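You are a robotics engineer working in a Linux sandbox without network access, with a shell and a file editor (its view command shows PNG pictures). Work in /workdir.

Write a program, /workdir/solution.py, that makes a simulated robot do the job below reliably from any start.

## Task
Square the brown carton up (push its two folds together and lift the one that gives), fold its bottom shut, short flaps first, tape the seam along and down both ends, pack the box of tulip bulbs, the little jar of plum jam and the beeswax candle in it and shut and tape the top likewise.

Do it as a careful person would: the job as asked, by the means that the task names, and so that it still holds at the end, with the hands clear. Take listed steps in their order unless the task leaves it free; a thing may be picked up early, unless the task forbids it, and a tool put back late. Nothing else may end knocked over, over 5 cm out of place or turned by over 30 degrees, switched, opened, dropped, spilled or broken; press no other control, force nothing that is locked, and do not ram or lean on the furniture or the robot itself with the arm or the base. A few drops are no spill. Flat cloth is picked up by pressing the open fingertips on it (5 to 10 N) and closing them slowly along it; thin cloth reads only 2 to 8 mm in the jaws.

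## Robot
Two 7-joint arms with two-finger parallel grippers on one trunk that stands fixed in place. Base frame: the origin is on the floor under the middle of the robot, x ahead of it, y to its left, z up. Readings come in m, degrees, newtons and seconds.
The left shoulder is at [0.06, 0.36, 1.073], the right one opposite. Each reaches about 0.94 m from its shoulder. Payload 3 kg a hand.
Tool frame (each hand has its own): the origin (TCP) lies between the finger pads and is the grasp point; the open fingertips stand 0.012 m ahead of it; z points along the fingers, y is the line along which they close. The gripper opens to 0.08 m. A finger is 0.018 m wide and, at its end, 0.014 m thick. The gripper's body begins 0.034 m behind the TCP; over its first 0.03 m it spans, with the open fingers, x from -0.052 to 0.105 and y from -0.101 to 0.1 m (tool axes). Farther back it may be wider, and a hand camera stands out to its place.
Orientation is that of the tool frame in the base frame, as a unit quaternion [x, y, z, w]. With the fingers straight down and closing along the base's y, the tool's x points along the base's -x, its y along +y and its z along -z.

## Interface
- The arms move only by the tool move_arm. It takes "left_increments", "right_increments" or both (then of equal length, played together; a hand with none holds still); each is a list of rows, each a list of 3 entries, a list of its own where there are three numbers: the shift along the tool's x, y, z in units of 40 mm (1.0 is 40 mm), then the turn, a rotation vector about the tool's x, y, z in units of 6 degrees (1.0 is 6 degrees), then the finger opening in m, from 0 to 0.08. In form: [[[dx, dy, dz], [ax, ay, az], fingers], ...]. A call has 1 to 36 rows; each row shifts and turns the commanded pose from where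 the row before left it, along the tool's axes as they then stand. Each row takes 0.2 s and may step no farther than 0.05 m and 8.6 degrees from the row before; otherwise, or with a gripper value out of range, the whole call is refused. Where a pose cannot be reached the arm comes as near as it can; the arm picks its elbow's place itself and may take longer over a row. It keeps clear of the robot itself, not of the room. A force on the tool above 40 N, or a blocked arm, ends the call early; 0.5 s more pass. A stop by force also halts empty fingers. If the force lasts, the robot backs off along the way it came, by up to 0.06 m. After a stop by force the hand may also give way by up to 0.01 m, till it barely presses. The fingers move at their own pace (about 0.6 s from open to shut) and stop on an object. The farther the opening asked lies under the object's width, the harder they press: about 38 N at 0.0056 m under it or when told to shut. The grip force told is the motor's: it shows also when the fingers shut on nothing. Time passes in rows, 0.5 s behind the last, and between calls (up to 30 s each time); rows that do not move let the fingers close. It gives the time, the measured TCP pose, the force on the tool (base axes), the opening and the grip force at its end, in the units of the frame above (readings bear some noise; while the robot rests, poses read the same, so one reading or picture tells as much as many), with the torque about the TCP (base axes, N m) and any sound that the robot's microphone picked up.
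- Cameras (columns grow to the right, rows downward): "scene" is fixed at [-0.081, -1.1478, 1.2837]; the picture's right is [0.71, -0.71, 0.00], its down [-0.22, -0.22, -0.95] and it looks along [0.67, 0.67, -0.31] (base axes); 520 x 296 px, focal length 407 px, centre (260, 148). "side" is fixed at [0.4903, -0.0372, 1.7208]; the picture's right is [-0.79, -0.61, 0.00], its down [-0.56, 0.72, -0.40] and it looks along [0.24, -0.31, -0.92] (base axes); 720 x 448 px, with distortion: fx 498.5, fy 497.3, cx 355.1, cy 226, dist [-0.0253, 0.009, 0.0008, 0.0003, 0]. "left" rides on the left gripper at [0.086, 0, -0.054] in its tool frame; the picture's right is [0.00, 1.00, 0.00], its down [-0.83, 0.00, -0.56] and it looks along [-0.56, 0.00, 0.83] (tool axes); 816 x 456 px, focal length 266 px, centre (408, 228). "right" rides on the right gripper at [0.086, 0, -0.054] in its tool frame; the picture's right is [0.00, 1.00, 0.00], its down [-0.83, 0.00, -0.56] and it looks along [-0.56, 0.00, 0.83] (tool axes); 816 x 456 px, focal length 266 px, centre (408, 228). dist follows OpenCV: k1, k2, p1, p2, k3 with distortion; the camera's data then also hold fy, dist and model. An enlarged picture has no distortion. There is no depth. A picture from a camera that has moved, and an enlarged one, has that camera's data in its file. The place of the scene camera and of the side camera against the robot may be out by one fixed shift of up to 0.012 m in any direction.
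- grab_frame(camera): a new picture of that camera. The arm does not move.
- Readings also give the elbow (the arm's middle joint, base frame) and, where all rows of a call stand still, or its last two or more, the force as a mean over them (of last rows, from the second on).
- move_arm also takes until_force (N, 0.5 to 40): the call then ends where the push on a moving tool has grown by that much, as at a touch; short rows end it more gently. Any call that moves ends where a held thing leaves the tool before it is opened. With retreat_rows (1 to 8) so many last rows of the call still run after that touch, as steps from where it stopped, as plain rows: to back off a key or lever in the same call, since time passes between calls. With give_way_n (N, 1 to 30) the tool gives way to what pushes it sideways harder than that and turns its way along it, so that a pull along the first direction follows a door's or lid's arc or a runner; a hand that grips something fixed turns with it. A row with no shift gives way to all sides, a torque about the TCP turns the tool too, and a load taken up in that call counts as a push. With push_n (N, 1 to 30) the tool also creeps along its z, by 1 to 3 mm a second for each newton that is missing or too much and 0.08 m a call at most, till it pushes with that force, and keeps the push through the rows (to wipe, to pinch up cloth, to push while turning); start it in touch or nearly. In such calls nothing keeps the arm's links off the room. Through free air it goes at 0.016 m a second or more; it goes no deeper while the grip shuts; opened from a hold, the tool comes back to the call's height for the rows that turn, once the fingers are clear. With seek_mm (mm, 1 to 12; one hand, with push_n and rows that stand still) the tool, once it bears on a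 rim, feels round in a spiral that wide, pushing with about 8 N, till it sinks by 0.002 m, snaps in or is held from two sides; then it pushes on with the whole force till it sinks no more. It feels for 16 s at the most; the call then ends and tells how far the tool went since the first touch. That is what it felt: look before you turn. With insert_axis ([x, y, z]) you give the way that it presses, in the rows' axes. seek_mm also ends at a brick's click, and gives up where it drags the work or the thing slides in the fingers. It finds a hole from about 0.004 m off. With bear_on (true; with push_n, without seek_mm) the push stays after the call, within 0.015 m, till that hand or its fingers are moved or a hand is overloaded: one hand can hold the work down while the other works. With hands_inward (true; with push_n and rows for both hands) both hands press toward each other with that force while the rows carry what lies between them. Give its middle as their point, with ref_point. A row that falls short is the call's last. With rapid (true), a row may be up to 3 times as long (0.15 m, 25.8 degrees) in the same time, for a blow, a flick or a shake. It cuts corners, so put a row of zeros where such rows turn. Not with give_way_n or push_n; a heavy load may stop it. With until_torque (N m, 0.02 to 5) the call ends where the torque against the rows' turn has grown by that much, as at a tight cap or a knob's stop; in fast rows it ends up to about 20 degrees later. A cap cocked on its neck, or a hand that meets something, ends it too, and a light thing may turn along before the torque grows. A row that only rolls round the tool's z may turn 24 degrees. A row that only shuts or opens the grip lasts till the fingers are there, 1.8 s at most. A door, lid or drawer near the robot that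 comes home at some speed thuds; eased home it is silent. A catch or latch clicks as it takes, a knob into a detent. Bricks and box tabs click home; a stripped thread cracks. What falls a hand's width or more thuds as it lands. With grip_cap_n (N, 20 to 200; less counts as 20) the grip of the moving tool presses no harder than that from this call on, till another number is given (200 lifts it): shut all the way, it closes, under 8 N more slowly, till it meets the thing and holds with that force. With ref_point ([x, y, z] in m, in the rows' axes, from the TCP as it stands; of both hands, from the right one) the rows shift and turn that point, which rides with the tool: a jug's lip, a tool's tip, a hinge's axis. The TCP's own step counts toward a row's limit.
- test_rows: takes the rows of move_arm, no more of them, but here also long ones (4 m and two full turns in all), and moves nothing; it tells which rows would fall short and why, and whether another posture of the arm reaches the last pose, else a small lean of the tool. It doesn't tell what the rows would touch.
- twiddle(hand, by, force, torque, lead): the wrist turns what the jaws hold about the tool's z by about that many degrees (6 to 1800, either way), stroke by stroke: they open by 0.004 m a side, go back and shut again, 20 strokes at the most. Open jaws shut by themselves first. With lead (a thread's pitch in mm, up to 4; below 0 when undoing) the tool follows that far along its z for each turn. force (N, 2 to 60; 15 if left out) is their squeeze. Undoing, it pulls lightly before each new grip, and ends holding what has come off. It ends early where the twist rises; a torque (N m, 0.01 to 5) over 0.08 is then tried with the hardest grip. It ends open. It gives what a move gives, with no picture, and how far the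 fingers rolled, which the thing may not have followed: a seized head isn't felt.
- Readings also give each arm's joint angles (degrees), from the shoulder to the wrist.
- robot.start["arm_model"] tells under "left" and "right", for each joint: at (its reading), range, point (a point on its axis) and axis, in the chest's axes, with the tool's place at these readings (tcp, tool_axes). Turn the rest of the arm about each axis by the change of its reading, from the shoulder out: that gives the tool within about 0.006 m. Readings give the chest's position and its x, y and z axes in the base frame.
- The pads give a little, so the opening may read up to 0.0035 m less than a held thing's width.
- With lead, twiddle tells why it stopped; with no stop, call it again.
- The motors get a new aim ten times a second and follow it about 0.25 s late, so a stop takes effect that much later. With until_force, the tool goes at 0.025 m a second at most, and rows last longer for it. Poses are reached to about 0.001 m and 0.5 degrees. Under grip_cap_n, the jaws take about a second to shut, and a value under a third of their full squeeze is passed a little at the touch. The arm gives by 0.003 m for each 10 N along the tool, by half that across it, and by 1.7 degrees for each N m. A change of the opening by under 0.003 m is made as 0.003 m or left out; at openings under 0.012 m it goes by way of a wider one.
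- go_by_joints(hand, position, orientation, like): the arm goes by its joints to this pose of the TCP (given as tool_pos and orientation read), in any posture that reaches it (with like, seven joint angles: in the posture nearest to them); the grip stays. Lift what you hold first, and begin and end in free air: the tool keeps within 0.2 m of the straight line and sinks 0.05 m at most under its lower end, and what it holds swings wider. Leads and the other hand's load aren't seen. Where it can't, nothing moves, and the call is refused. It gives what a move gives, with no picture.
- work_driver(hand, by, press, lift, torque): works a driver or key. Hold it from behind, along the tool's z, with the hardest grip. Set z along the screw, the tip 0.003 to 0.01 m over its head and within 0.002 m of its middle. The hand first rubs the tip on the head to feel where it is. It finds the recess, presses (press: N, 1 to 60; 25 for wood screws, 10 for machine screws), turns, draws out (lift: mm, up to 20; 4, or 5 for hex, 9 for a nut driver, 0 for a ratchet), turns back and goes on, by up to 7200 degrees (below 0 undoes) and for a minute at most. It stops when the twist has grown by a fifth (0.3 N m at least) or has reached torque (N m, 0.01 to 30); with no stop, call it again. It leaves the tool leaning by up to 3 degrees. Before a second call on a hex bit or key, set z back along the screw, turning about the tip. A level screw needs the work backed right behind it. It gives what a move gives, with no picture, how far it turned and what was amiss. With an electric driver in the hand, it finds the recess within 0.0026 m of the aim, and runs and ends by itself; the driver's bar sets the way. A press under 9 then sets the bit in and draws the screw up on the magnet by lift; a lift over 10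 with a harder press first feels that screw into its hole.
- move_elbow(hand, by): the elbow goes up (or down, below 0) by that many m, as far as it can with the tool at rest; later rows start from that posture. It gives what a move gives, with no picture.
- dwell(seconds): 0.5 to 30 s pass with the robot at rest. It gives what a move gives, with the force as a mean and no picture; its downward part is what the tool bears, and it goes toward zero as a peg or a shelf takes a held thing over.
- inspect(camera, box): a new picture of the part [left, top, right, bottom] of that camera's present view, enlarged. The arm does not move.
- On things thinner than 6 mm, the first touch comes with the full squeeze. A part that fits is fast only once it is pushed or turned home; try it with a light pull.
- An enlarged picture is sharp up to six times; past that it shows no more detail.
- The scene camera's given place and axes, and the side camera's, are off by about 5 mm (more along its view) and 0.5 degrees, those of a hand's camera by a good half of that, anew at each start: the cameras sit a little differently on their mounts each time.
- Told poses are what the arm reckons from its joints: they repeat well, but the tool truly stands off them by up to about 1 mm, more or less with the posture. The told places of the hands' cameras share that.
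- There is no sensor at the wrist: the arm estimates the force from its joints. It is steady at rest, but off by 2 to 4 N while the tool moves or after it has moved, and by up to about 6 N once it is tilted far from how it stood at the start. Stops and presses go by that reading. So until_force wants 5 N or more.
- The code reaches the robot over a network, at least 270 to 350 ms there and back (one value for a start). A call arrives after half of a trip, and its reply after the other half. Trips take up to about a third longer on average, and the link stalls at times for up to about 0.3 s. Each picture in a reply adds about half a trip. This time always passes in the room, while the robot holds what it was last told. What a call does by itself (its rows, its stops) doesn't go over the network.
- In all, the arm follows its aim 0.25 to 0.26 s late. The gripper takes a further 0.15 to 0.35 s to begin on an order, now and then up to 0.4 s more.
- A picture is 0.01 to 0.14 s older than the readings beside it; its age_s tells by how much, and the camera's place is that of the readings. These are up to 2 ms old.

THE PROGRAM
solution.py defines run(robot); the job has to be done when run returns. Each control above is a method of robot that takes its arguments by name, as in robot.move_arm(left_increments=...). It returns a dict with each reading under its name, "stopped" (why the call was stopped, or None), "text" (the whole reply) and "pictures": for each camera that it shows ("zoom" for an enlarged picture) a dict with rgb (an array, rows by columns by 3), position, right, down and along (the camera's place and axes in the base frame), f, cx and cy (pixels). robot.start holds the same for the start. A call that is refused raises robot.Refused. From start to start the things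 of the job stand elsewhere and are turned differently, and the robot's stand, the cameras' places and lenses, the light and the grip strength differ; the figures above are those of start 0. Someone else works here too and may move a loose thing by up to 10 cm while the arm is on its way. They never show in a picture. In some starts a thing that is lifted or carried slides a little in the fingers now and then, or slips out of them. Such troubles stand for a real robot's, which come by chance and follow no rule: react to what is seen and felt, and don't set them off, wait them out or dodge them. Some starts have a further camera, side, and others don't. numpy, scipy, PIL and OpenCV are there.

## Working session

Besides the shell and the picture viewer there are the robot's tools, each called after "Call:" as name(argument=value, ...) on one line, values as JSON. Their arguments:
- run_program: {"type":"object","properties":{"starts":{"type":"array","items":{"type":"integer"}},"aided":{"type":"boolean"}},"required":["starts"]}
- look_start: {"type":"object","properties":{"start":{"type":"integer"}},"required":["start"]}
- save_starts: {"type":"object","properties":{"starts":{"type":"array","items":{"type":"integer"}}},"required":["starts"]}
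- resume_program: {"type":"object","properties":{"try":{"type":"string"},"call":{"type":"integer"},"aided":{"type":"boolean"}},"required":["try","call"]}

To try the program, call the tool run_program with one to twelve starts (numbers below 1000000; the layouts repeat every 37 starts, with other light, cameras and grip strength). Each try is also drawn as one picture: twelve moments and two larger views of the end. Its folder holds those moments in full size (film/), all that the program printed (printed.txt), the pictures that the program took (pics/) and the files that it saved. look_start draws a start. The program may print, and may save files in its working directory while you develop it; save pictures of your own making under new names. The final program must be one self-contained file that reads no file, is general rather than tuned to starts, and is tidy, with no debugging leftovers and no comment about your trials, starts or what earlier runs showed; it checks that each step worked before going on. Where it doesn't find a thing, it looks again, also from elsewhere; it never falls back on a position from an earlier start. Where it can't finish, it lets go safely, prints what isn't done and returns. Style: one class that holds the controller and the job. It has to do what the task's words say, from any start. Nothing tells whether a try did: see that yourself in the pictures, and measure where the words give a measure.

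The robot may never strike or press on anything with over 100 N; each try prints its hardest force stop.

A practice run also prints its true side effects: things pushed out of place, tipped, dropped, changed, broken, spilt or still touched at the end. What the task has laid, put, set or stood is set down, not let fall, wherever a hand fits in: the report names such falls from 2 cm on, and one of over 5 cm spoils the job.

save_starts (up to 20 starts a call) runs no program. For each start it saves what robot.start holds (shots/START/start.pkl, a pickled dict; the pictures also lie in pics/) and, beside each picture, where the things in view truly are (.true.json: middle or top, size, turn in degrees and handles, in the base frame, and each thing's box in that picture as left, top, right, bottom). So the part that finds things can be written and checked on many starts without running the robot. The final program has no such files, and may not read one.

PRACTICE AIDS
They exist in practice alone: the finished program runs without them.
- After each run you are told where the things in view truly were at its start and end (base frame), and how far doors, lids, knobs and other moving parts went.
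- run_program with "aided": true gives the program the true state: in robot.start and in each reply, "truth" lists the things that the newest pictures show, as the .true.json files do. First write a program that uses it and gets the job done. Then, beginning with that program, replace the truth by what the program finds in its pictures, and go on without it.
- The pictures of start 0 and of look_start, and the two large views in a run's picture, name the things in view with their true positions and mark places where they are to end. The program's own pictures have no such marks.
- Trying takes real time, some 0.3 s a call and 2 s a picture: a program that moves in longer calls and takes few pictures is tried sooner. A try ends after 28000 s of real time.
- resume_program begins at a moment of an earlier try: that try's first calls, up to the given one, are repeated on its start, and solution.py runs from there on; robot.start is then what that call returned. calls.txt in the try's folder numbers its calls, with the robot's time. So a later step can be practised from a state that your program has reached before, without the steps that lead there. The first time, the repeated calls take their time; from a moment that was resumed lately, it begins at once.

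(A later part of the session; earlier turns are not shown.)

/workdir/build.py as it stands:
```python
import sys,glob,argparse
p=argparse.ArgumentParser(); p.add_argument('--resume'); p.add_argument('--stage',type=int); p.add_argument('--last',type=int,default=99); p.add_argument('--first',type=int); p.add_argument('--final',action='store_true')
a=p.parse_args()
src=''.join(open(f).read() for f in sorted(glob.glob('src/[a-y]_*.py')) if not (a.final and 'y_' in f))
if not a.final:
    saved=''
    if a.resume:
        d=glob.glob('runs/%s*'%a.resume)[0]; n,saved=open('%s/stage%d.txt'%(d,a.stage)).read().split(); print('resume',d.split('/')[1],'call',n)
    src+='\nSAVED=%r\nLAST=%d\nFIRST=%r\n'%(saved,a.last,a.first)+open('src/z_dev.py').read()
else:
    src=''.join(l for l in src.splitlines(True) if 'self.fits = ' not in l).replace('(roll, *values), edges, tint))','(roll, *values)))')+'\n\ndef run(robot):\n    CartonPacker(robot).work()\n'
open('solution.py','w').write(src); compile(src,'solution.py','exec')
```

```bash
cd /workdir && pkill -f t_reg.py; ls src; python3 build.py --final && cp solution.py tmp/final_6.py && rm -rf tmp/src_129 && cp -r src tmp/src_129 && grep -n "self.fits\|edges, tint\|open(\|truth" solution.py; wc solution.py; tail -5 solution.py; python3 -m pyflakes solution.py 2>&1 | head
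```

```text
a_head.py
a_sight.py
a_start.py
b_motion.py
c_vision.py
d_job.py
z_dev.py
 1703 11699 96826 solution.py
            print(f"Taking the hands away: {trouble}")


def run(robot):
    CartonPacker(robot).work()
python3.13: No module named pyflakes
```

Call:
run_program(starts=[160,161,162,163,164,165,166,167,168,169,170,171])

```text
start 160: the program ran to its end; ended at 1118 s after 410 calls; force stops 0; side effects: none; picture: runs/129_start160/film.png
truly, at the start (base frame, m): brown carton middle [0.668, -0.228, 0.772], turned -101.0 degrees; box of tulip bulbs middle [0.651, -0.009, 0.791], turned 156.0 degrees; brown carton inside top [0.627, -0.22, 0.843], turned -101.0 degrees; little jar of plum jam middle [0.69, -0.532, 0.804], turned -100.0 degrees; beeswax candle middle [0.752, -0.033, 0.797], turned -83.0 degrees; brown carton back bottom flap middle [0.558, -0.349, 0.781], turned to 0.0 degrees (shut 90.0, open 0.0); brown carton right bottom flap middle [0.556, -0.379, 0.774], turned to -0.0 degrees (shut 90.0, open 0.0); brown carton back wall middle [0.64, -0.365, 0.781], turned to 178.0 degrees (shut 90.0, open 0.0); brown carton left bottom flap middle [0.596, -0.183, 0.778], turned to 0.0 degrees (shut 90.0, open 0.0); brown carton front bottom flap middle [0.586, -0.212, 0.772], turned to 0.0 degrees (shut 90.0, open 0.0); brown carton back top flap middle [0.723, -0.382, 0.781], turned to 0.0 degrees (shut 90.0, open 0.0); brown carton left wall middle [0.674, -0.199, 0.778], turned to 2.0 degrees (shut 90.0, open 0.0)
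truly, at the end (base frame, m): brown carton middle [0.619, -0.195, 0.82], turned 165.0 degrees; box of tulip bulbs middle [0.68, -0.134, 0.798], turned 103.0 degrees; brown carton inside top [0.638, -0.126, 0.778], turned 165.0 degrees; little jar of plum jam middle [0.587, -0.08, 0.811], turned 42.0 degrees; beeswax candle middle [0.584, -0.144, 0.804], turned 165.0 degrees; teal tape gun middle [0.705, -0.664, 0.799], turned -2.0 degrees; brown carton front top flap middle [0.628, -0.16, 0.868], turned to 90.2 degrees (shut 90.0, open 0.0); brown carton left top flap middle [0.698, -0.144, 0.864], turned to 89.9 degrees (shut 90.0, open 0.0); brown carton right top flap middle [0.571, -0.106, 0.864], turned to 89.9 degrees (shut 90.0, open 0.0)
truly, parts that move: brown carton back bottom flap turns from 90 (shut) to 0 (open) degrees: 0 at the start, -4.7 to 90.3 on the way, 90 at the end; brown carton right bottom flap turns from 90 (shut) to 0 (open) degrees: -0 at the start, -0 to 127.8 on the way, 89.7 at the end; brown carton back wall turns from 90 (shut) to 0 (open) degrees: 178 at the start, 45 to 178 on the way, 92.7 at the end; brown carton left bottom flap turns from 90 (shut) to 0 (open) degrees: 0 at the start, 0 to 136.5 on the way, 89.7 at the end; brown carton front bottom flap turns from 90 (shut) to 0 (open) degrees: 0 at the start, -0.7 to 90.4 on the way, 90 at the end; brown carton back top flap turns from 90 (shut) to 0 (open) degrees: 0 at the start, -112 to 90.3 on the way, 90.2 at the end; brown carton left wall turns from 90 (shut) to 0 (open) degrees: 2 at the start, 2 to 135 on the way, 87.3 at the end; brown carton left top flap turns from 90 (shut) to 0 (open) degrees: 0 at the start, -108.3 to 103.8 on the way, 89.9 at the end

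start 161: the program ran to its end; ended at 1113 s after 412 calls; force stops 0; side effects: none; picture: runs/129_start161/film.png
truly, at the start (base frame, m): brown carton middle [0.716, -0.252, 0.772], turned -98.0 degrees; box of tulip bulbs middle [0.621, -0.087, 0.791], turned -178.0 degrees; brown carton inside top [0.674, -0.246, 0.843], turned -98.0 degrees; little jar of plum jam middle [0.71, -0.532, 0.804], turned -109.0 degrees; beeswax candle middle [0.737, -0.072, 0.797], turned -98.0 degrees; brown carton back bottom flap middle [0.612, -0.378, 0.781], turned to 0.0 degrees (shut 90.0, open 0.0); brown carton back wall middle [0.695, -0.39, 0.781], turned to 178.0 degrees (shut 90.0, open 0.0); brown carton front bottom flap middle [0.633, -0.24, 0.772], turned to 0.0 degrees (shut 90.0, open 0.0); brown carton left bottom flap middle [0.641, -0.211, 0.778], turned to 0.0 degrees (shut 90.0, open 0.0); brown carton back top flap middle [0.778, -0.403, 0.781], turned to 0.0 degrees (shut 90.0, open 0.0); brown carton left wall middle [0.72, -0.222, 0.778], turned to 2.0 degrees (shut 90.0, open 0.0); teal tape gun middle [0.707, -0.694, 0.799], turned -3.0 degrees; brown carton front top flap middle [0.798, -0.264, 0.772], turned to 0.0 degrees (shut 90.0, open 0.0); brown carton left top flap middle [0.799, -0.234, 0.778], turned to 0.0 degrees (shut 90.0, open 0.0)
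truly, at the end (base frame, m): brown carton middle [0.616, -0.2, 0.82], turned 165.0 degrees; box of tulip bulbs middle [0.677, -0.138, 0.798], turned -76.0 degrees; brown carton inside top [0.634, -0.131, 0.778], turned 165.0 degrees; little jar of plum jam middle [0.583, -0.086, 0.811], turned 33.0 degrees; beeswax candle middle [0.584, -0.147, 0.804], turned 27.0 degrees; brown carton front top flap middle [0.625, -0.165, 0.868], turned to 90.2 degrees (shut 90.0, open 0.0); teal tape gun middle [0.708, -0.695, 0.799], turned -4.0 degrees; brown carton left top flap middle [0.695, -0.148, 0.864], turned to 89.9 degrees (shut 90.0, open 0.0); brown carton right top flap middle [0.568, -0.111, 0.864], turned to 89.9 degrees (shut 90.0, open 0.0)
truly, parts that move: brown carton back bottom flap turns from 90 (shut) to 0 (open) degrees: 0 at the start, -3.8 to 90.3 on the way, 90 at the end; brown carton back wall turns from 90 (shut) to 0 (open) degrees: 178 at the start, 45 to 178 on the way, 92.7 at the end; brown carton front bottom flap turns from 90 (shut) to 0 (open) degrees: 0 at the start, -0.4 to 90.5 on the way, 90 at the end; brown carton left bottom flap turns from 90 (shut) to 0 (open) degrees: 0 at the start, 0 to 131 on the way, 89.7 at the end; brown carton back top flap turns from 90 (shut) to 0 (open) degrees: 0 at the start, -112.1 to 90.3 on the way, 90.2 at the end; brown carton left wall turns from 90 (shut) to 0 (open) degrees: 2 at the start, 2 to 135 on the way, 87.3 at the end; brown carton front top flap turns from 90 (shut) to 0 (open) degrees: 0 at the start, -112.9 to 90.4 on the way, 90.2 at the end; brown carton left top flap turns from 90 (shut) to 0 (open) degrees: 0 at the start, -108.3 to 102.2 on the way, 89.9 at the end

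start 162: the program ran to its end; ended at 1077 s after 389 calls; force stops 0; side effects: none; picture: runs/129_start162/film.png
truly, at the start (base frame, m): brown carton middle [0.69, -0.23, 0.772], turned -90.0 degrees; box of tulip bulbs middle [0.638, 0.021, 0.791], turned 17.0 degrees; brown carton inside top [0.648, -0.23, 0.843], turned -90.0 degrees; little jar of plum jam middle [0.69, -0.545, 0.804], turned -90.0 degrees; beeswax candle middle [0.73, -0.05, 0.797], turned -90.0 degrees; brown carton back bottom flap middle [0.607, -0.37, 0.781], turned to 0.0 degrees (shut 90.0, open 0.0); brown carton right bottom flap middle [0.611, -0.4, 0.774], turned to -0.0 degrees (shut 90.0, open 0.0); brown carton back wall middle [0.69, -0.37, 0.781], turned to 178.0 degrees (shut 90.0, open 0.0); brown carton front bottom flap middle [0.607, -0.23, 0.772], turned to 0.0 degrees (shut 90.0, open 0.0); brown carton left bottom flap middle [0.611, -0.2, 0.778], turned to 0.0 degrees (shut 90.0, open 0.0); checked napkin middle [0.969, 0.066, 0.807], its own corners [[1.05, -0.029, 0.783], [0.895, 0.105, 0.775], [1.008, 0.147, 0.775], [1.03, 0.123, 0.775]], 23% lying open; brown carton left wall middle [0.69, -0.2, 0.778], turned to 2.0 degrees (shut 90.0, open 0.0)
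truly, at the end (base frame, m): brown carton middle [0.613, -0.199, 0.82], turned 162.0 degrees; box of tulip bulbs middle [0.677, -0.139, 0.798], turned 102.0 degrees; brown carton inside top [0.635, -0.131, 0.778], turned 162.0 degrees; little jar of plum jam middle [0.586, -0.081, 0.811], turned 48.0 degrees; beeswax candle middle [0.581, -0.144, 0.804], turned -174.0 degrees; brown carton front top flap middle [0.624, -0.165, 0.868], turned to 90.2 degrees (shut 90.0, open 0.0); teal tape gun middle [0.731, -0.674, 0.799], turned 0.0 degrees; light swift arm middle [0.602, -0.475, 0.679], turned -90.0 degrees; brown carton left top flap middle [0.694, -0.151, 0.864], turned to 89.9 degrees (shut 90.0, open 0.0); brown carton right top flap middle [0.569, -0.108, 0.864], turned to 89.9 degrees (shut 90.0, open 0.0)
truly, parts that move: brown carton back bottom flap turns from 90 (shut) to 0 (open) degrees: 0 at the start, -3.7 to 90.3 on the way, 90 at the end; brown carton right bottom flap turns from 90 (shut) to 0 (open) degrees: -0 at the start, -0 to 131.6 on the way, 89.7 at the end; brown carton back wall turns from 90 (shut) to 0 (open) degrees: 178 at the start, 45 to 178 on the way, 92.7 at the end; brown carton front bottom flap turns from 90 (shut) to 0 (open) degrees: 0 at the start, -0.4 to 90.4 on the way, 90 at the end; brown carton left bottom flap turns from 90 (shut) to 0 (open) degrees: 0 at the start, 0 to 132.5 on the way, 89.7 at the end; brown carton left wall turns from 90 (shut) to 0 (open) degrees: 2 at the start, 2 to 135 on the way, 87.3 at the end; brown carton back top flap turns from 90 (shut) to 0 (open) degrees: 0 at the start, -110.9 to 90.3 on the way, 90.2 at the end; brown carton left top flap turns from 90 (shut) to 0 (open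) degrees: 0 at the start, -107.9 to 101.6 on the way, 89.9 at the end

start 163: the program ran to its end; ended at 1695 s after 548 calls; force stops 1, the hardest at 40 N; side effects: none; picture: runs/129_start163/film.png
truly, at the start (base frame, m): brown carton middle [0.69, -0.28, 0.772], turned -90.0 degrees; box of tulip bulbs middle [0.629, -0.051, 0.791], turned 131.0 degrees; brown carton inside top [0.648, -0.28, 0.843], turned -90.0 degrees; little jar of plum jam middle [0.69, -0.595, 0.804], turned -90.0 degrees; beeswax candle middle [0.73, -0.1, 0.797], turned -90.0 degrees; brown carton back bottom flap middle [0.607, -0.42, 0.781], turned to 0.0 degrees (shut 90.0, open 0.0); brown carton right bottom flap middle [0.611, -0.45, 0.774], turned to -0.0 degrees (shut 90.0, open 0.0); brown carton left bottom flap middle [0.611, -0.25, 0.778], turned to 0.0 degrees (shut 90.0, open 0.0); brown carton left wall middle [0.69, -0.25, 0.778], turned to 2.0 degrees (shut 90.0, open 0.0); brown carton back wall middle [0.69, -0.42, 0.781], turned to 178.0 degrees (shut 90.0, open 0.0); brown carton right wall middle [0.69, -0.45, 0.774], turned to 2.0 degrees (shut 90.0, open 0.0); brown carton front bottom flap middle [0.607, -0.28, 0.772], turned to 0.0 degrees (shut 90.0, open 0.0); brown carton left top flap middle [0.77, -0.25, 0.778], turned to 0.0 degrees (shut 90.0, open 0.0); brown carton front top flap middle [0.774, -0.28, 0.772], turned to 0.0 degrees (shut 90.0, open 0.0)
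truly, at the end (base frame, m): brown carton middle [0.616, -0.197, 0.82], turned 164.0 degrees; box of tulip bulbs middle [0.678, -0.136, 0.798], turned 104.0 degrees; brown carton inside top [0.636, -0.128, 0.778], turned 164.0 degrees; little jar of plum jam middle [0.586, -0.082, 0.811], turned 77.0 degrees; beeswax candle middle [0.584, -0.144, 0.804], turned -170.0 degrees; brown carton front top flap middle [0.626, -0.163, 0.868], turned to 90.2 degrees (shut 90.0, open 0.0); light swift arm middle [0.602, -0.525, 0.679], turned -90.0 degrees; brown carton left top flap middle [0.696, -0.147, 0.864], turned to 89.9 degrees (shut 90.0, open 0.0); brown carton right top flap middle [0.57, -0.108, 0.864], turned to 89.9 degrees (shut 90.0, open 0.0); teal tape gun middle [0.731, -0.725, 0.799], turned 0.0 degrees
truly, parts that move: brown carton back bottom flap turns from 90 (shut) to 0 (open) degrees: 0 at the start, -4.7 to 90.3 on the way, 90 at the end; brown carton right bottom flap turns from 90 (shut) to 0 (open) degrees: -0 at the start, -0 to 131.8 on the way, 89.7 at the end; brown carton left bottom flap turns from 90 (shut) to 0 (open) degrees: 0 at the start, 0 to 131.3 on the way, 89.7 at the end; brown carton left wall turns from 90 (shut) to 0 (open) degrees: 2 at the start, 2 to 135 on the way, 87.3 at the end; brown carton back wall turns from 90 (shut) to 0 (open) degrees: 178 at the start, 45 to 178 on the way, 92.7 at the end; brown carton right wall turns from 90 (shut) to 0 (open) degrees: 2 at the start, 2 to 135 on the way, 87.3 at the end; brown carton front bottom flap turns from 90 (shut) to 0 (open) degrees: 0 at the start, 0 to 90.4 on the way, 90 at the end; brown carton left top flap turns from 90 (shut) to 0 (open) degrees: 0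 at the start, -109 to 100.9 on the way, 89.9 at the end
Trying to clear the work area: stopped in row 5 (right hand): the held thing left the tool; the commanded pose is now the measured one
Trying to clear the work area: stopped in row 5 (right hand): the held thing left the tool; the commanded pose is now the measured one
Trying to clear the work area: stopped in row 4 (right hand): the held thing left the tool; the commanded pose is now the measured one
Trying to square the carton up: stopped in row 6 (right hand): the force on the tool passed its limit at 40 N (the readings are from after the stop); the commanded pose is now the measured one
Trying to tape the bottom: stopped in row 25 (right hand): the held thing left the tool; the commanded pose is now the measured one

start 164: the program ran to its end; ended at 1425 s after 482 calls; force stops 0; side effects: none; picture: runs/129_start164/film.png
truly, at the start (base frame, m): brown carton middle [0.701, -0.262, 0.772], turned -84.0 degrees; box of tulip bulbs middle [0.656, -0.054, 0.791], turned 2.0 degrees; brown carton inside top [0.659, -0.267, 0.843], turned -84.0 degrees; little jar of plum jam middle [0.675, -0.533, 0.804], turned -65.0 degrees; beeswax candle middle [0.76, -0.035, 0.797], turned -91.0 degrees; brown carton back bottom flap middle [0.632, -0.41, 0.781], turned to 0.0 degrees (shut 90.0, open 0.0); brown carton right bottom flap middle [0.639, -0.44, 0.774], turned to -0.0 degrees (shut 90.0, open 0.0); brown carton front bottom flap middle [0.617, -0.271, 0.772], turned to 0.0 degrees (shut 90.0, open 0.0); brown carton left bottom flap middle [0.618, -0.241, 0.778], turned to 0.0 degrees (shut 90.0, open 0.0); brown carton back wall middle [0.715, -0.402, 0.781], turned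 to 178.0 degrees (shut 90.0, open 0.0)
truly, at the end (base frame, m): brown carton middle [0.615, -0.2, 0.82], turned 164.0 degrees; box of tulip bulbs middle [0.679, -0.137, 0.798], turned 103.0 degrees; brown carton inside top [0.635, -0.131, 0.778], turned 164.0 degrees; little jar of plum jam middle [0.585, -0.087, 0.811], turned 107.0 degrees; beeswax candle middle [0.583, -0.147, 0.804], turned 157.0 degrees; brown carton front top flap middle [0.625, -0.166, 0.868], turned to 90.2 degrees (shut 90.0, open 0.0); brown carton left top flap middle [0.695, -0.15, 0.864], turned to 89.9 degrees (shut 90.0, open 0.0); brown carton right top flap middle [0.569, -0.111, 0.864], turned to 89.9 degrees (shut 90.0, open 0.0)
truly, parts that move: brown carton back bottom flap turns from 90 (shut) to 0 (open) degrees: 0 at the start, -5.4 to 90.3 on the way, 90 at the end; brown carton right bottom flap turns from 90 (shut) to 0 (open) degrees: -0 at the start, -0 to 134.9 on the way, 89.7 at the end; brown carton front bottom flap turns from 90 (shut) to 0 (open) degrees: 0 at the start, -0.4 to 90.4 on the way, 90 at the end; brown carton left bottom flap turns from 90 (shut) to 0 (open) degrees: 0 at the start, 0 to 128.4 on the way, 89.7 at the end; brown carton back wall turns from 90 (shut) to 0 (open) degrees: 178 at the start, 45 to 178 on the way, 92.8 at the end; brown carton left wall turns from 90 (shut) to 0 (open) degrees: 2 at the start, 2 to 135 on the way, 87.2 at the end; brown carton back top flap turns from 90 (shut) to 0 (open) degrees: 0 at the start, -111.7 to 90.3 on the way, 90.2 at the end; brown carton left top flap turns from 90 (shut) to 0 (open) degrees: 0 at the start, -109.5 to 103.5 on the way, 89.9 at the end
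Trying to tape the bottom: stopped in row 5 (right hand): the held thing left the tool; the commanded pose is now the measured one
Trying to tape the top: stopped in row 3 (right hand): the held thing left the tool; the commanded pose is now the measured one
Trying to put the tape gun back: stopped in row 5 (right hand): the held thing left the tool; the commanded pose is now the measured one

start 165: the program ran to its end; ended at 1134 s after 410 calls; force stops 0; side effects: none; picture: runs/129_start165/film.png
truly, at the start (base frame, m): brown carton middle [0.72, -0.264, 0.772], turned -100.0 degrees; box of tulip bulbs middle [0.608, -0.027, 0.791], turned -128.0 degrees; brown carton inside top [0.678, -0.256, 0.843], turned -100.0 degrees; little jar of plum jam middle [0.657, -0.539, 0.804], turned -100.0 degrees; beeswax candle middle [0.74, -0.028, 0.797], turned -70.0 degrees; brown carton back bottom flap middle [0.612, -0.386, 0.781], turned to 0.0 degrees (shut 90.0, open 0.0); brown carton right bottom flap middle [0.61, -0.416, 0.774], turned to -0.0 degrees (shut 90.0, open 0.0); brown carton left bottom flap middle [0.647, -0.22, 0.778], turned to 0.0 degrees (shut 90.0, open 0.0); brown carton front bottom flap middle [0.637, -0.248, 0.772], turned to 0.0 degrees (shut 90.0, open 0.0); brown carton left wall middle [0.725, -0.234, 0.778], turned to 2.0 degrees (shut 90.0, open 0.0); brown carton back wall middle [0.694, -0.401, 0.781], turned to 178.0 degrees (shut 90.0, open 0.0); brown carton right wall middle [0.689, -0.431, 0.774], turned to 2.0 degrees (shut 90.0, open 0.0)
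truly, at the end (base frame, m): brown carton middle [0.616, -0.205, 0.82], turned 162.0 degrees; box of tulip bulbs middle [0.681, -0.146, 0.798], turned -78.0 degrees; brown carton inside top [0.638, -0.136, 0.778], turned 162.0 degrees; little jar of plum jam middle [0.593, -0.087, 0.811], turned 96.0 degrees; beeswax candle middle [0.584, -0.15, 0.804], turned -63.0 degrees; brown carton front top flap middle [0.627, -0.171, 0.868], turned to 90.2 degrees (shut 90.0, open 0.0); teal tape gun middle [0.723, -0.687, 0.799], turned 8.0 degrees; brown carton left top flap middle [0.698, -0.157, 0.864], turned to 89.9 degrees (shut 90.0, open 0.0); brown carton right top flap middle [0.573, -0.114, 0.864], turned to 89.9 degrees (shut 90.0, open 0.0)
truly, parts that move: brown carton back bottom flap turns from 90 (shut) to 0 (open) degrees: 0 at the start, -3.7 to 90.3 on the way, 90 at the end; brown carton right bottom flap turns from 90 (shut) to 0 (open) degrees: -0 at the start, -0 to 130.3 on the way, 89.7 at the end; brown carton left bottom flap turns from 90 (shut) to 0 (open) degrees: 0 at the start, 0 to 133.7 on the way, 89.7 at the end; brown carton front bottom flap turns from 90 (shut) to 0 (open) degrees: 0 at the start, -0.4 to 90.5 on the way, 90 at the end; brown carton left wall turns from 90 (shut) to 0 (open) degrees: 2 at the start, 2 to 135 on the way, 87.5 at the end; brown carton back wall turns from 90 (shut) to 0 (open) degrees: 178 at the start, 45 to 178 on the way, 92.5 at the end; brown carton right wall turns from 90 (shut) to 0 (open) degrees: 2 at the start, 2 to 135 on the way, 87.5 at the end; brown carton right top flap turns from 90 (shut) to 0 (open) degrees: -0 at the start, -117.1 to 99.5 on the way, 89.9 at the end

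start 166: the program ran to its end; ended at 1145 s after 419 calls; force stops 0; side effects: none; picture: runs/129_start166/film.png
truly, at the start (base frame, m): brown carton middle [0.712, -0.255, 0.772], turned -66.0 degrees; box of tulip bulbs middle [0.636, -0.048, 0.791], turned 138.0 degrees; brown carton inside top [0.674, -0.272, 0.843], turned -66.0 degrees; little jar of plum jam middle [0.697, -0.549, 0.804], turned -109.0 degrees; beeswax candle middle [0.763, -0.042, 0.797], turned -104.0 degrees; brown carton back bottom flap middle [0.694, -0.417, 0.781], turned to 0.0 degrees (shut 90.0, open 0.0); brown carton right bottom flap middle [0.71, -0.443, 0.774], turned to -0.0 degrees (shut 90.0, open 0.0); brown carton front bottom flap middle [0.636, -0.289, 0.772], turned to 0.0 degrees (shut 90.0, open 0.0); brown carton left bottom flap middle [0.627, -0.26, 0.778], turned to 0.0 degrees (shut 90.0, open 0.0); brown carton back wall middle [0.77, -0.382, 0.781], turned to 178.0 degrees (shut 90.0, open 0.0); brown carton right wall middle [0.782, -0.41, 0.774], turned to 2.0 degrees (shut 90.0, open 0.0); teal tape gun middle [0.78, -0.681, 0.799], turned 2.0 degrees; brown carton left wall middle [0.699, -0.227, 0.778], turned to 2.0 degrees (shut 90.0, open 0.0)
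truly, at the end (base frame, m): brown carton middle [0.617, -0.204, 0.82], turned 162.0 degrees; box of tulip bulbs middle [0.681, -0.146, 0.798], turned 102.0 degrees; brown carton inside top [0.638, -0.136, 0.778], turned 162.0 degrees; little jar of plum jam middle [0.59, -0.088, 0.811], turned 30.0 degrees; beeswax candle middle [0.587, -0.15, 0.804], turned -130.0 degrees; brown carton front top flap middle [0.627, -0.17, 0.868], turned to 90.2 degrees (shut 90.0, open 0.0); brown carton left top flap middle [0.698, -0.156, 0.864], turned to 89.9 degrees (shut 90.0, open 0.0); brown carton right top flap middle [0.573, -0.114, 0.864], turned to 89.9 degrees (shut 90.0, open 0.0)
truly, parts that move: brown carton back bottom flap turns from 90 (shut) to 0 (open) degrees: 0 at the start, -3.5 to 90.3 on the way, 90 at the end; brown carton right bottom flap turns from 90 (shut) to 0 (open) degrees: -0 at the start, -0 to 132.4 on the way, 89.7 at the end; brown carton front bottom flap turns from 90 (shut) to 0 (open) degrees: 0 at the start, -0.2 to 90.4 on the way, 90 at the end; brown carton left bottom flap turns from 90 (shut) to 0 (open) degrees: 0 at the start, 0 to 128.2 on the way, 89.7 at the end; brown carton back wall turns from 90 (shut) to 0 (open) degrees: 178 at the start, 45 to 178 on the way, 92.8 at the end; brown carton right wall turns from 90 (shut) to 0 (open) degrees: 2 at the start, 2 to 135 on the way, 87.2 at the end; brown carton left wall turns from 90 (shut) to 0 (open) degrees: 2 at the start, 2 to 135 on the way, 87.2 at the end; brown carton left top flap turns from 90 (shut) to 0 (open) degrees: 0 at the start, -108.9 to 104 on the way, 89.9 at the end

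start 167: the program ran to its end; ended at 1098 s after 400 calls; force stops 0; side effects: none; picture: runs/129_start167/film.png
truly, at the start (base frame, m): brown carton middle [0.69, -0.28, 0.772], turned -90.0 degrees; box of tulip bulbs middle [0.607, -0.057, 0.791], turned 13.0 degrees; brown carton inside top [0.648, -0.28, 0.843], turned -90.0 degrees; little jar of plum jam middle [0.69, -0.595, 0.804], turned -90.0 degrees; beeswax candle middle [0.73, -0.1, 0.797], turned -90.0 degrees; brown carton back bottom flap middle [0.607, -0.42, 0.781], turned to 0.0 degrees (shut 90.0, open 0.0); brown carton right bottom flap middle [0.611, -0.45, 0.774], turned to -0.0 degrees (shut 90.0, open 0.0); brown carton back wall middle [0.69, -0.42, 0.781], turned to 178.0 degrees (shut 90.0, open 0.0); brown carton front bottom flap middle [0.607, -0.28, 0.772], turned to 0.0 degrees (shut 90.0, open 0.0); brown carton left bottom flap middle [0.611, -0.25, 0.778], turned to 0.0 degrees (shut 90.0, open 0.0); brown carton back top flap middle [0.774, -0.42, 0.781], turned to 0.0 degrees (shut 90.0, open 0.0)
truly, at the end (base frame, m): brown carton middle [0.621, -0.197, 0.82], turned 165.0 degrees; box of tulip bulbs middle [0.682, -0.134, 0.798], turned -75.0 degrees; brown carton inside top [0.639, -0.127, 0.778], turned 165.0 degrees; little jar of plum jam middle [0.587, -0.08, 0.811], turned 51.0 degrees; beeswax candle middle [0.588, -0.143, 0.804], turned -170.0 degrees; brown carton front top flap middle [0.63, -0.162, 0.868], turned to 90.2 degrees (shut 90.0, open 0.0); brown carton right top flap middle [0.572, -0.108, 0.864], turned to 89.9 degrees (shut 90.0, open 0.0); brown carton left top flap middle [0.699, -0.145, 0.864], turned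 to 89.9 degrees (shut 90.0, open 0.0); teal tape gun middle [0.73, -0.723, 0.799], turned 0.0 degrees
truly, parts that move: brown carton back bottom flap turns from 90 (shut) to 0 (open) degrees: 0 at the start, -3.9 to 90.3 on the way, 90 at the end; brown carton right bottom flap turns from 90 (shut) to 0 (open) degrees: -0 at the start, -0 to 129 on the way, 89.7 at the end; brown carton back wall turns from 90 (shut) to 0 (open) degrees: 178 at the start, 45 to 178 on the way, 92.7 at the end; brown carton front bottom flap turns from 90 (shut) to 0 (open) degrees: 0 at the start, -0.2 to 90.4 on the way, 90 at the end; brown carton left bottom flap turns from 90 (shut) to 0 (open) degrees: 0 at the start, 0 to 133.9 on the way, 89.7 at the end; brown carton back top flap turns from 90 (shut) to 0 (open) degrees: 0 at the start, -111.9 to 90.3 on the way, 90.2 at the end; brown carton left wall turns from 90 (shut) to 0 (open) degrees: 2 at the start, 2 to 135 on the way, 87.3 at the end; brown carton left top flap turns from 90 (shut) to 0 (open) degrees: 0 at the start, -109 to 101.9 on the way, 89.9 at the end

start 168: the program ran to its end; ended at 1118 s after 405 calls; force stops 0; side effects: none; picture: runs/129_start168/film.png
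truly, at the start (base frame, m): brown carton middle [0.714, -0.287, 0.772], turned -59.0 degrees; box of tulip bulbs middle [0.614, -0.036, 0.791], turned 52.0 degrees; brown carton inside top [0.678, -0.309, 0.843], turned -59.0 degrees; little jar of plum jam middle [0.681, -0.541, 0.804], turned -93.0 degrees; beeswax candle middle [0.735, -0.047, 0.797], turned -108.0 degrees; brown carton back bottom flap middle [0.715, -0.45, 0.781], turned to 0.0 degrees (shut 90.0, open 0.0); brown carton front bottom flap middle [0.642, -0.33, 0.772], turned to 0.0 degrees (shut 90.0, open 0.0); brown carton left bottom flap middle [0.63, -0.302, 0.778], turned to 0.0 degrees (shut 90.0, open 0.0); brown carton right bottom flap middle [0.734, -0.473, 0.774], turned to -0.0 degrees (shut 90.0, open 0.0); light swift arm middle [0.602, -0.475, 0.679], turned -90.0 degrees
truly, at the end (base frame, m): brown carton middle [0.614, -0.196, 0.82], turned 165.0 degrees; box of tulip bulbs middle [0.676, -0.133, 0.798], turned 104.0 degrees; brown carton inside top [0.632, -0.126, 0.778], turned 165.0 degrees; little jar of plum jam middle [0.582, -0.08, 0.811], turned 78.0 degrees; beeswax candle middle [0.581, -0.144, 0.804], turned -160.0 degrees; brown carton front top flap middle [0.623, -0.161, 0.868], turned to 90.2 degrees (shut 90.0, open 0.0); light swift arm middle [0.602, -0.475, 0.679], turned -90.0 degrees; brown carton left top flap middle [0.693, -0.143, 0.864], turned to 89.9 degrees (shut 90.0, open 0.0); brown carton right top flap middle [0.566, -0.107, 0.864], turned to 89.9 degrees (shut 90.0, open 0.0)
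truly, parts that move: brown carton back bottom flap turns from 90 (shut) to 0 (open) degrees: 0 at the start, -4.6 to 90.3 on the way, 90 at the end; brown carton front bottom flap turns from 90 (shut) to 0 (open) degrees: 0 at the start, -0.3 to 90.4 on the way, 90 at the end; brown carton left bottom flap turns from 90 (shut) to 0 (open) degrees: 0 at the start, 0 to 130.7 on the way, 89.7 at the end; brown carton right bottom flap turns from 90 (shut) to 0 (open) degrees: -0 at the start, -0 to 133 on the way, 89.7 at the end; brown carton back wall turns from 90 (shut) to 0 (open) degrees: 178 at the start, 45 to 178 on the way, 92.7 at the end; brown carton left wall turns from 90 (shut) to 0 (open) degrees: 2 at the start, 2 to 135 on the way, 87.3 at the end; brown carton left top flap turns from 90 (shut) to 0 (open) degrees: 0 at the start, -108.1 to 103.2 on the way, 89.9 at the end; brown carton front top flap turns from 90 (shut) to 0 (open) degrees: 0 at the start, -113.2 to 90.4 on the way, 90.2 at the end

start 169: the program ran to its end; ended at 1300 s after 471 calls; force stops 0; side effects: none; picture: runs/129_start169/film.png
truly, at the start (base frame, m): brown carton middle [0.69, -0.23, 0.772], turned -90.0 degrees; box of tulip bulbs middle [0.603, 0.015, 0.791], turned -121.0 degrees; brown carton inside top [0.648, -0.23, 0.843], turned -90.0 degrees; little jar of plum jam middle [0.69, -0.545, 0.804], turned -90.0 degrees; beeswax candle middle [0.73, -0.05, 0.797], turned -90.0 degrees; brown carton back bottom flap middle [0.607, -0.37, 0.781], turned to 0.0 degrees (shut 90.0, open 0.0); brown carton left bottom flap middle [0.611, -0.2, 0.778], turned to 0.0 degrees (shut 90.0, open 0.0); brown carton left wall middle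 [0.69, -0.2, 0.778], turned to 2.0 degrees (shut 90.0, open 0.0); brown carton front bottom flap middle [0.607, -0.23, 0.772], turned to 0.0 degrees (shut 90.0, open 0.0); brown carton back wall middle [0.69, -0.37, 0.781], turned to 178.0 degrees (shut 90.0, open 0.0); brown carton left top flap middle [0.77, -0.2, 0.778], turned to 0.0 degrees (shut 90.0, open 0.0)
truly, at the end (base frame, m): brown carton middle [0.617, -0.205, 0.82], turned 162.0 degrees; box of tulip bulbs middle [0.682, -0.145, 0.798], turned -79.0 degrees; brown carton inside top [0.639, -0.137, 0.778], turned 162.0 degrees; little jar of plum jam middle [0.591, -0.09, 0.811], turned 48.0 degrees; beeswax candle middle [0.584, -0.15, 0.804], turned -172.0 degrees; brown carton front top flap middle [0.628, -0.171, 0.868], turned to 90.2 degrees (shut 90.0, open 0.0); teal tape gun middle [0.731, -0.674, 0.799], turned 0.0 degrees; brown carton left top flap middle [0.699, -0.158, 0.864], turned to 89.9 degrees (shut 90.0, open 0.0); brown carton right top flap middle [0.573, -0.114, 0.864], turned to 89.9 degrees (shut 90.0, open 0.0)
truly, parts that move: brown carton back bottom flap turns from 90 (shut) to 0 (open) degrees: 0 at the start, -3.4 to 90.3 on the way, 90 at the end; brown carton left bottom flap turns from 90 (shut) to 0 (open) degrees: 0 at the start, 0 to 131 on the way, 89.7 at the end; brown carton left wall turns from 90 (shut) to 0 (open) degrees: 2 at the start, 2 to 135 on the way, 87.3 at the end; brown carton front bottom flap turns from 90 (shut) to 0 (open) degrees: 0 at the start, -0.2 to 90.4 on the way, 90 at the end; brown carton back wall turns from 90 (shut) to 0 (open) degrees: 178 at the start, 45 to 178 on the way, 92.7 at the end; brown carton left top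 flap turns from 90 (shut) to 0 (open) degrees: 0 at the start, -109 to 103.1 on the way, 89.9 at the end; brown carton back top flap turns from 90 (shut) to 0 (open) degrees: 0 at the start, -111.7 to 90.3 on the way, 90.2 at the end; brown carton front top flap turns from 90 (shut) to 0 (open) degrees: 0 at the start, -112.8 to 90.4 on the way, 90.2 at the end
Trying to tape the top: the roller did not meet the carton

start 170: the program ran to its end; ended at 1106 s after 401 calls; force stops 0; side effects: none; picture: runs/129_start170/film.png
truly, at the start (base frame, m): brown carton middle [0.683, -0.243, 0.772], turned -75.0 degrees; box of tulip bulbs middle [0.602, -0.079, 0.791], turned 14.0 degrees; brown carton inside top [0.643, -0.254, 0.843], turned -75.0 degrees; little jar of plum jam middle [0.676, -0.541, 0.804], turned -85.0 degrees; beeswax candle middle [0.715, -0.053, 0.797], turned -81.0 degrees; brown carton back bottom flap middle [0.639, -0.4, 0.781], turned to 0.0 degrees (shut 90.0, open 0.0); brown carton right bottom flap middle [0.651, -0.428, 0.774], turned to -0.0 degrees (shut 90.0, open 0.0); brown carton back wall middle [0.72, -0.378, 0.781], turned to 178.0 degrees (shut 90.0, open 0.0); brown carton front bottom flap middle [0.603, -0.265, 0.772], turned to 0.0 degrees (shut 90.0, open 0.0); brown carton left bottom flap middle [0.598, -0.235, 0.778], turned to 0.0 degrees (shut 90.0, open 0.0); brown carton left wall middle [0.676, -0.214, 0.778], turned to 2.0 degrees (shut 90.0, open 0.0)
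truly, at the end (base frame, m): brown carton middle [0.613, -0.197, 0.82], turned 164.0 degrees; box of tulip bulbs middle [0.676, -0.137, 0.798], turned 103.0 degrees; brown carton inside top [0.632, -0.128, 0.778], turned 164.0 degrees; little jar of plum jam middle [0.582, -0.082, 0.811], turned 87.0 degrees; beeswax candle middle [0.581, -0.145, 0.804], turned 15.0 degrees; brown carton front top flap middle [0.622, -0.163, 0.868], turned to 90.2 degrees (shut 90.0, open 0.0); light swift arm middle [0.602, -0.475, 0.679], turned -90.0 degrees; teal tape gun middle [0.758, -0.679, 0.799], turned 4.0 degrees; brown carton left top flap middle [0.693, -0.147, 0.864], turned to 89.9 degrees (shut 90.0, open 0.0); brown carton right top flap middle [0.566, -0.108, 0.864], turned to 89.9 degrees (shut 90.0, open 0.0)
truly, parts that move: brown carton back bottom flap turns from 90 (shut) to 0 (open) degrees: 0 at the start, -4.1 to 90.3 on the way, 90 at the end; brown carton right bottom flap turns from 90 (shut) to 0 (open) degrees: -0 at the start, -0 to 133 on the way, 89.7 at the end; brown carton back wall turns from 90 (shut) to 0 (open) degrees: 178 at the start, 45 to 178 on the way, 92.5 at the end; brown carton front bottom flap turns from 90 (shut) to 0 (open) degrees: 0 at the start, -0.5 to 90.4 on the way, 90 at the end; brown carton left bottom flap turns from 90 (shut) to 0 (open) degrees: 0 at the start, 0 to 130.5 on the way, 89.7 at the end; brown carton left wall turns from 90 (shut) to 0 (open) degrees: 2 at the start, 2 to 135 on the way, 87.5 at the end; brown carton left top flap turns from 90 (shut) to 0 (open) degrees: 0 at the start, -107.7 to 101.7 on the way, 89.9 at the end; brown carton front top flap turns from 90 (shut) to 0 (open)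 degrees: 0 at the start, -112.2 to 90.4 on the way, 90.2 at the end

start 171: the program ran to its end; ended at 1212 s after 428 calls; force stops 0; side effects: none; picture: runs/129_start171/film.png
truly, at the start (base frame, m): brown carton middle [0.729, -0.228, 0.772], turned -67.0 degrees; box of tulip bulbs middle [0.601, 0.005, 0.791], turned -70.0 degrees; brown carton inside top [0.69, -0.245, 0.843], turned -67.0 degrees; little jar of plum jam middle [0.726, -0.522, 0.804], turned -94.0 degrees; beeswax candle middle [0.699, -0.039, 0.797], turned -84.0 degrees; brown carton left wall middle [0.717, -0.2, 0.778], turned to 2.0 degrees (shut 90.0, open 0.0); brown carton left top flap middle [0.79, -0.169, 0.778], turned to 0.0 degrees (shut 90.0, open 0.0); brown carton left bottom flap middle [0.643, -0.232, 0.778], turned to 0.0 degrees (shut 90.0, open 0.0); brown carton front top flap middle [0.806, -0.195, 0.772], turned to 0.0 degrees (shut 90.0, open 0.0); brown carton front bottom flap middle [0.652, -0.261, 0.772], turned to 0.0 degrees (shut 90.0, open 0.0); checked napkin middle [0.969, 0.066, 0.807], its own corners [[1.05, -0.029, 0.783], [0.895, 0.105, 0.775], [1.008, 0.147, 0.775], [1.03, 0.123, 0.775]], 23% lying open; brown carton back bottom flap middle [0.707, -0.39, 0.781], turned to 0.0 degrees (shut 90.0, open 0.0); brown carton right bottom flap middle [0.722, -0.416, 0.774], turned to -0.0 degrees (shut 90.0, open 0.0); linen tray middle [0.99, 0.065, 0.781], turned -90.0 degrees
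truly, at the end (base frame, m): brown carton middle [0.618, -0.199, 0.82], turned 163.0 degrees; box of tulip bulbs middle [0.683, -0.139, 0.798], turned -77.0 degrees; brown carton inside top [0.639, -0.13, 0.778], turned 163.0 degrees; little jar of plum jam middle [0.591, -0.082, 0.811], turned 42.0 degrees; beeswax candle middle [0.585, -0.145, 0.804], turned -163.0 degrees; brown carton front top flap middle [0.628, -0.164, 0.868], turned to 90.2 degrees (shut 90.0, open 0.0); brown carton left top flap middle [0.699, -0.15, 0.864], turned to 89.9 degrees (shut 90.0, open 0.0); brown carton right top flap middle [0.573, -0.108, 0.864], turned to 89.9 degrees (shut 90.0, open 0.0)
truly, parts that move: brown carton left wall turns from 90 (shut) to 0 (open) degrees: 2 at the start, 2 to 135 on the way, 87.3 at the end; brown carton left top flap turns from 90 (shut) to 0 (open) degrees: 0 at the start, -109.4 to 101.5 on the way, 89.9 at the end; brown carton left bottom flap turns from 90 (shut) to 0 (open) degrees: 0 at the start, 0 to 133.1 on the way, 89.7 at the end; brown carton front top flap turns from 90 (shut) to 0 (open) degrees: 0 at the start, -113.1 to 90.4 on the way, 90.2 at the end; brown carton front bottom flap turns from 90 (shut) to 0 (open) degrees: 0 at the start, -0.2 to 90.4 on the way, 90 at the end; brown carton back bottom flap turns from 90 (shut) to 0 (open) degrees: 0 at the start, -4.3 to 90.3 on the way, 90 at the end; brown carton right bottom flap turns from 90 (shut) to 0 (open) degrees: -0 at the start, -0 to 130.4 on the way, 89.7 at the end; brown carton back wall turns from 90 (shut) to 0 (open) degrees: 178 at the start, 45 to 178 on the way, 92.7 at the end
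Trying to pack the beeswax candle: stopped in row 5 (right hand): the held thing left the tool; the commanded pose is now the measured one
```

```bash
cd /workdir && cat tapepics.py && python3 tapepics.py tmp/v.png '129_*'
```

```text
import sys,glob,re,json
from PIL import Image
# the program's own close looks at the two ends after each taping
rows=[]
for d in sorted(sum([glob.glob('runs/'+p) for p in sys.argv[2:]],[])):
    P=sorted(glob.glob(d+'/pics/*_right.json'),key=lambda f:int(f.split('/')[-1].split('_')[0])); got=[]
    for f in P:
        c=json.load(open(f)); p=c['position']
        if abs(abs(p[0]-0.633)-0.215)<0.03 and abs(p[1]+0.135)<0.12 and abs(c['along'][2]+0.83)<0.02 and (abs(p[2]-1.091)<0.008 or abs(p[2]-1.022)<0.008): got.append(f[:-5]+'.png')
    print(d,len(got)); rows.append(got)
W,H=330,160
im=Image.new('RGB',(W*4,H*len(rows)))
for r,got in enumerate(rows):
    for k,f in enumerate(got[-4:]): im.paste(Image.open(f).crop((243,130,573,290)),(k*W,r*H))
im.save(sys.argv[1])
runs/129_start160 4
runs/129_start161 4
runs/129_start162 4
runs/129_start163 4
runs/129_start164 4
runs/129_start165 4
runs/129_start166 4
runs/129_start167 4
runs/129_start168 4
runs/129_start169 4
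runs/129_start170 4
runs/129_start171 4
```

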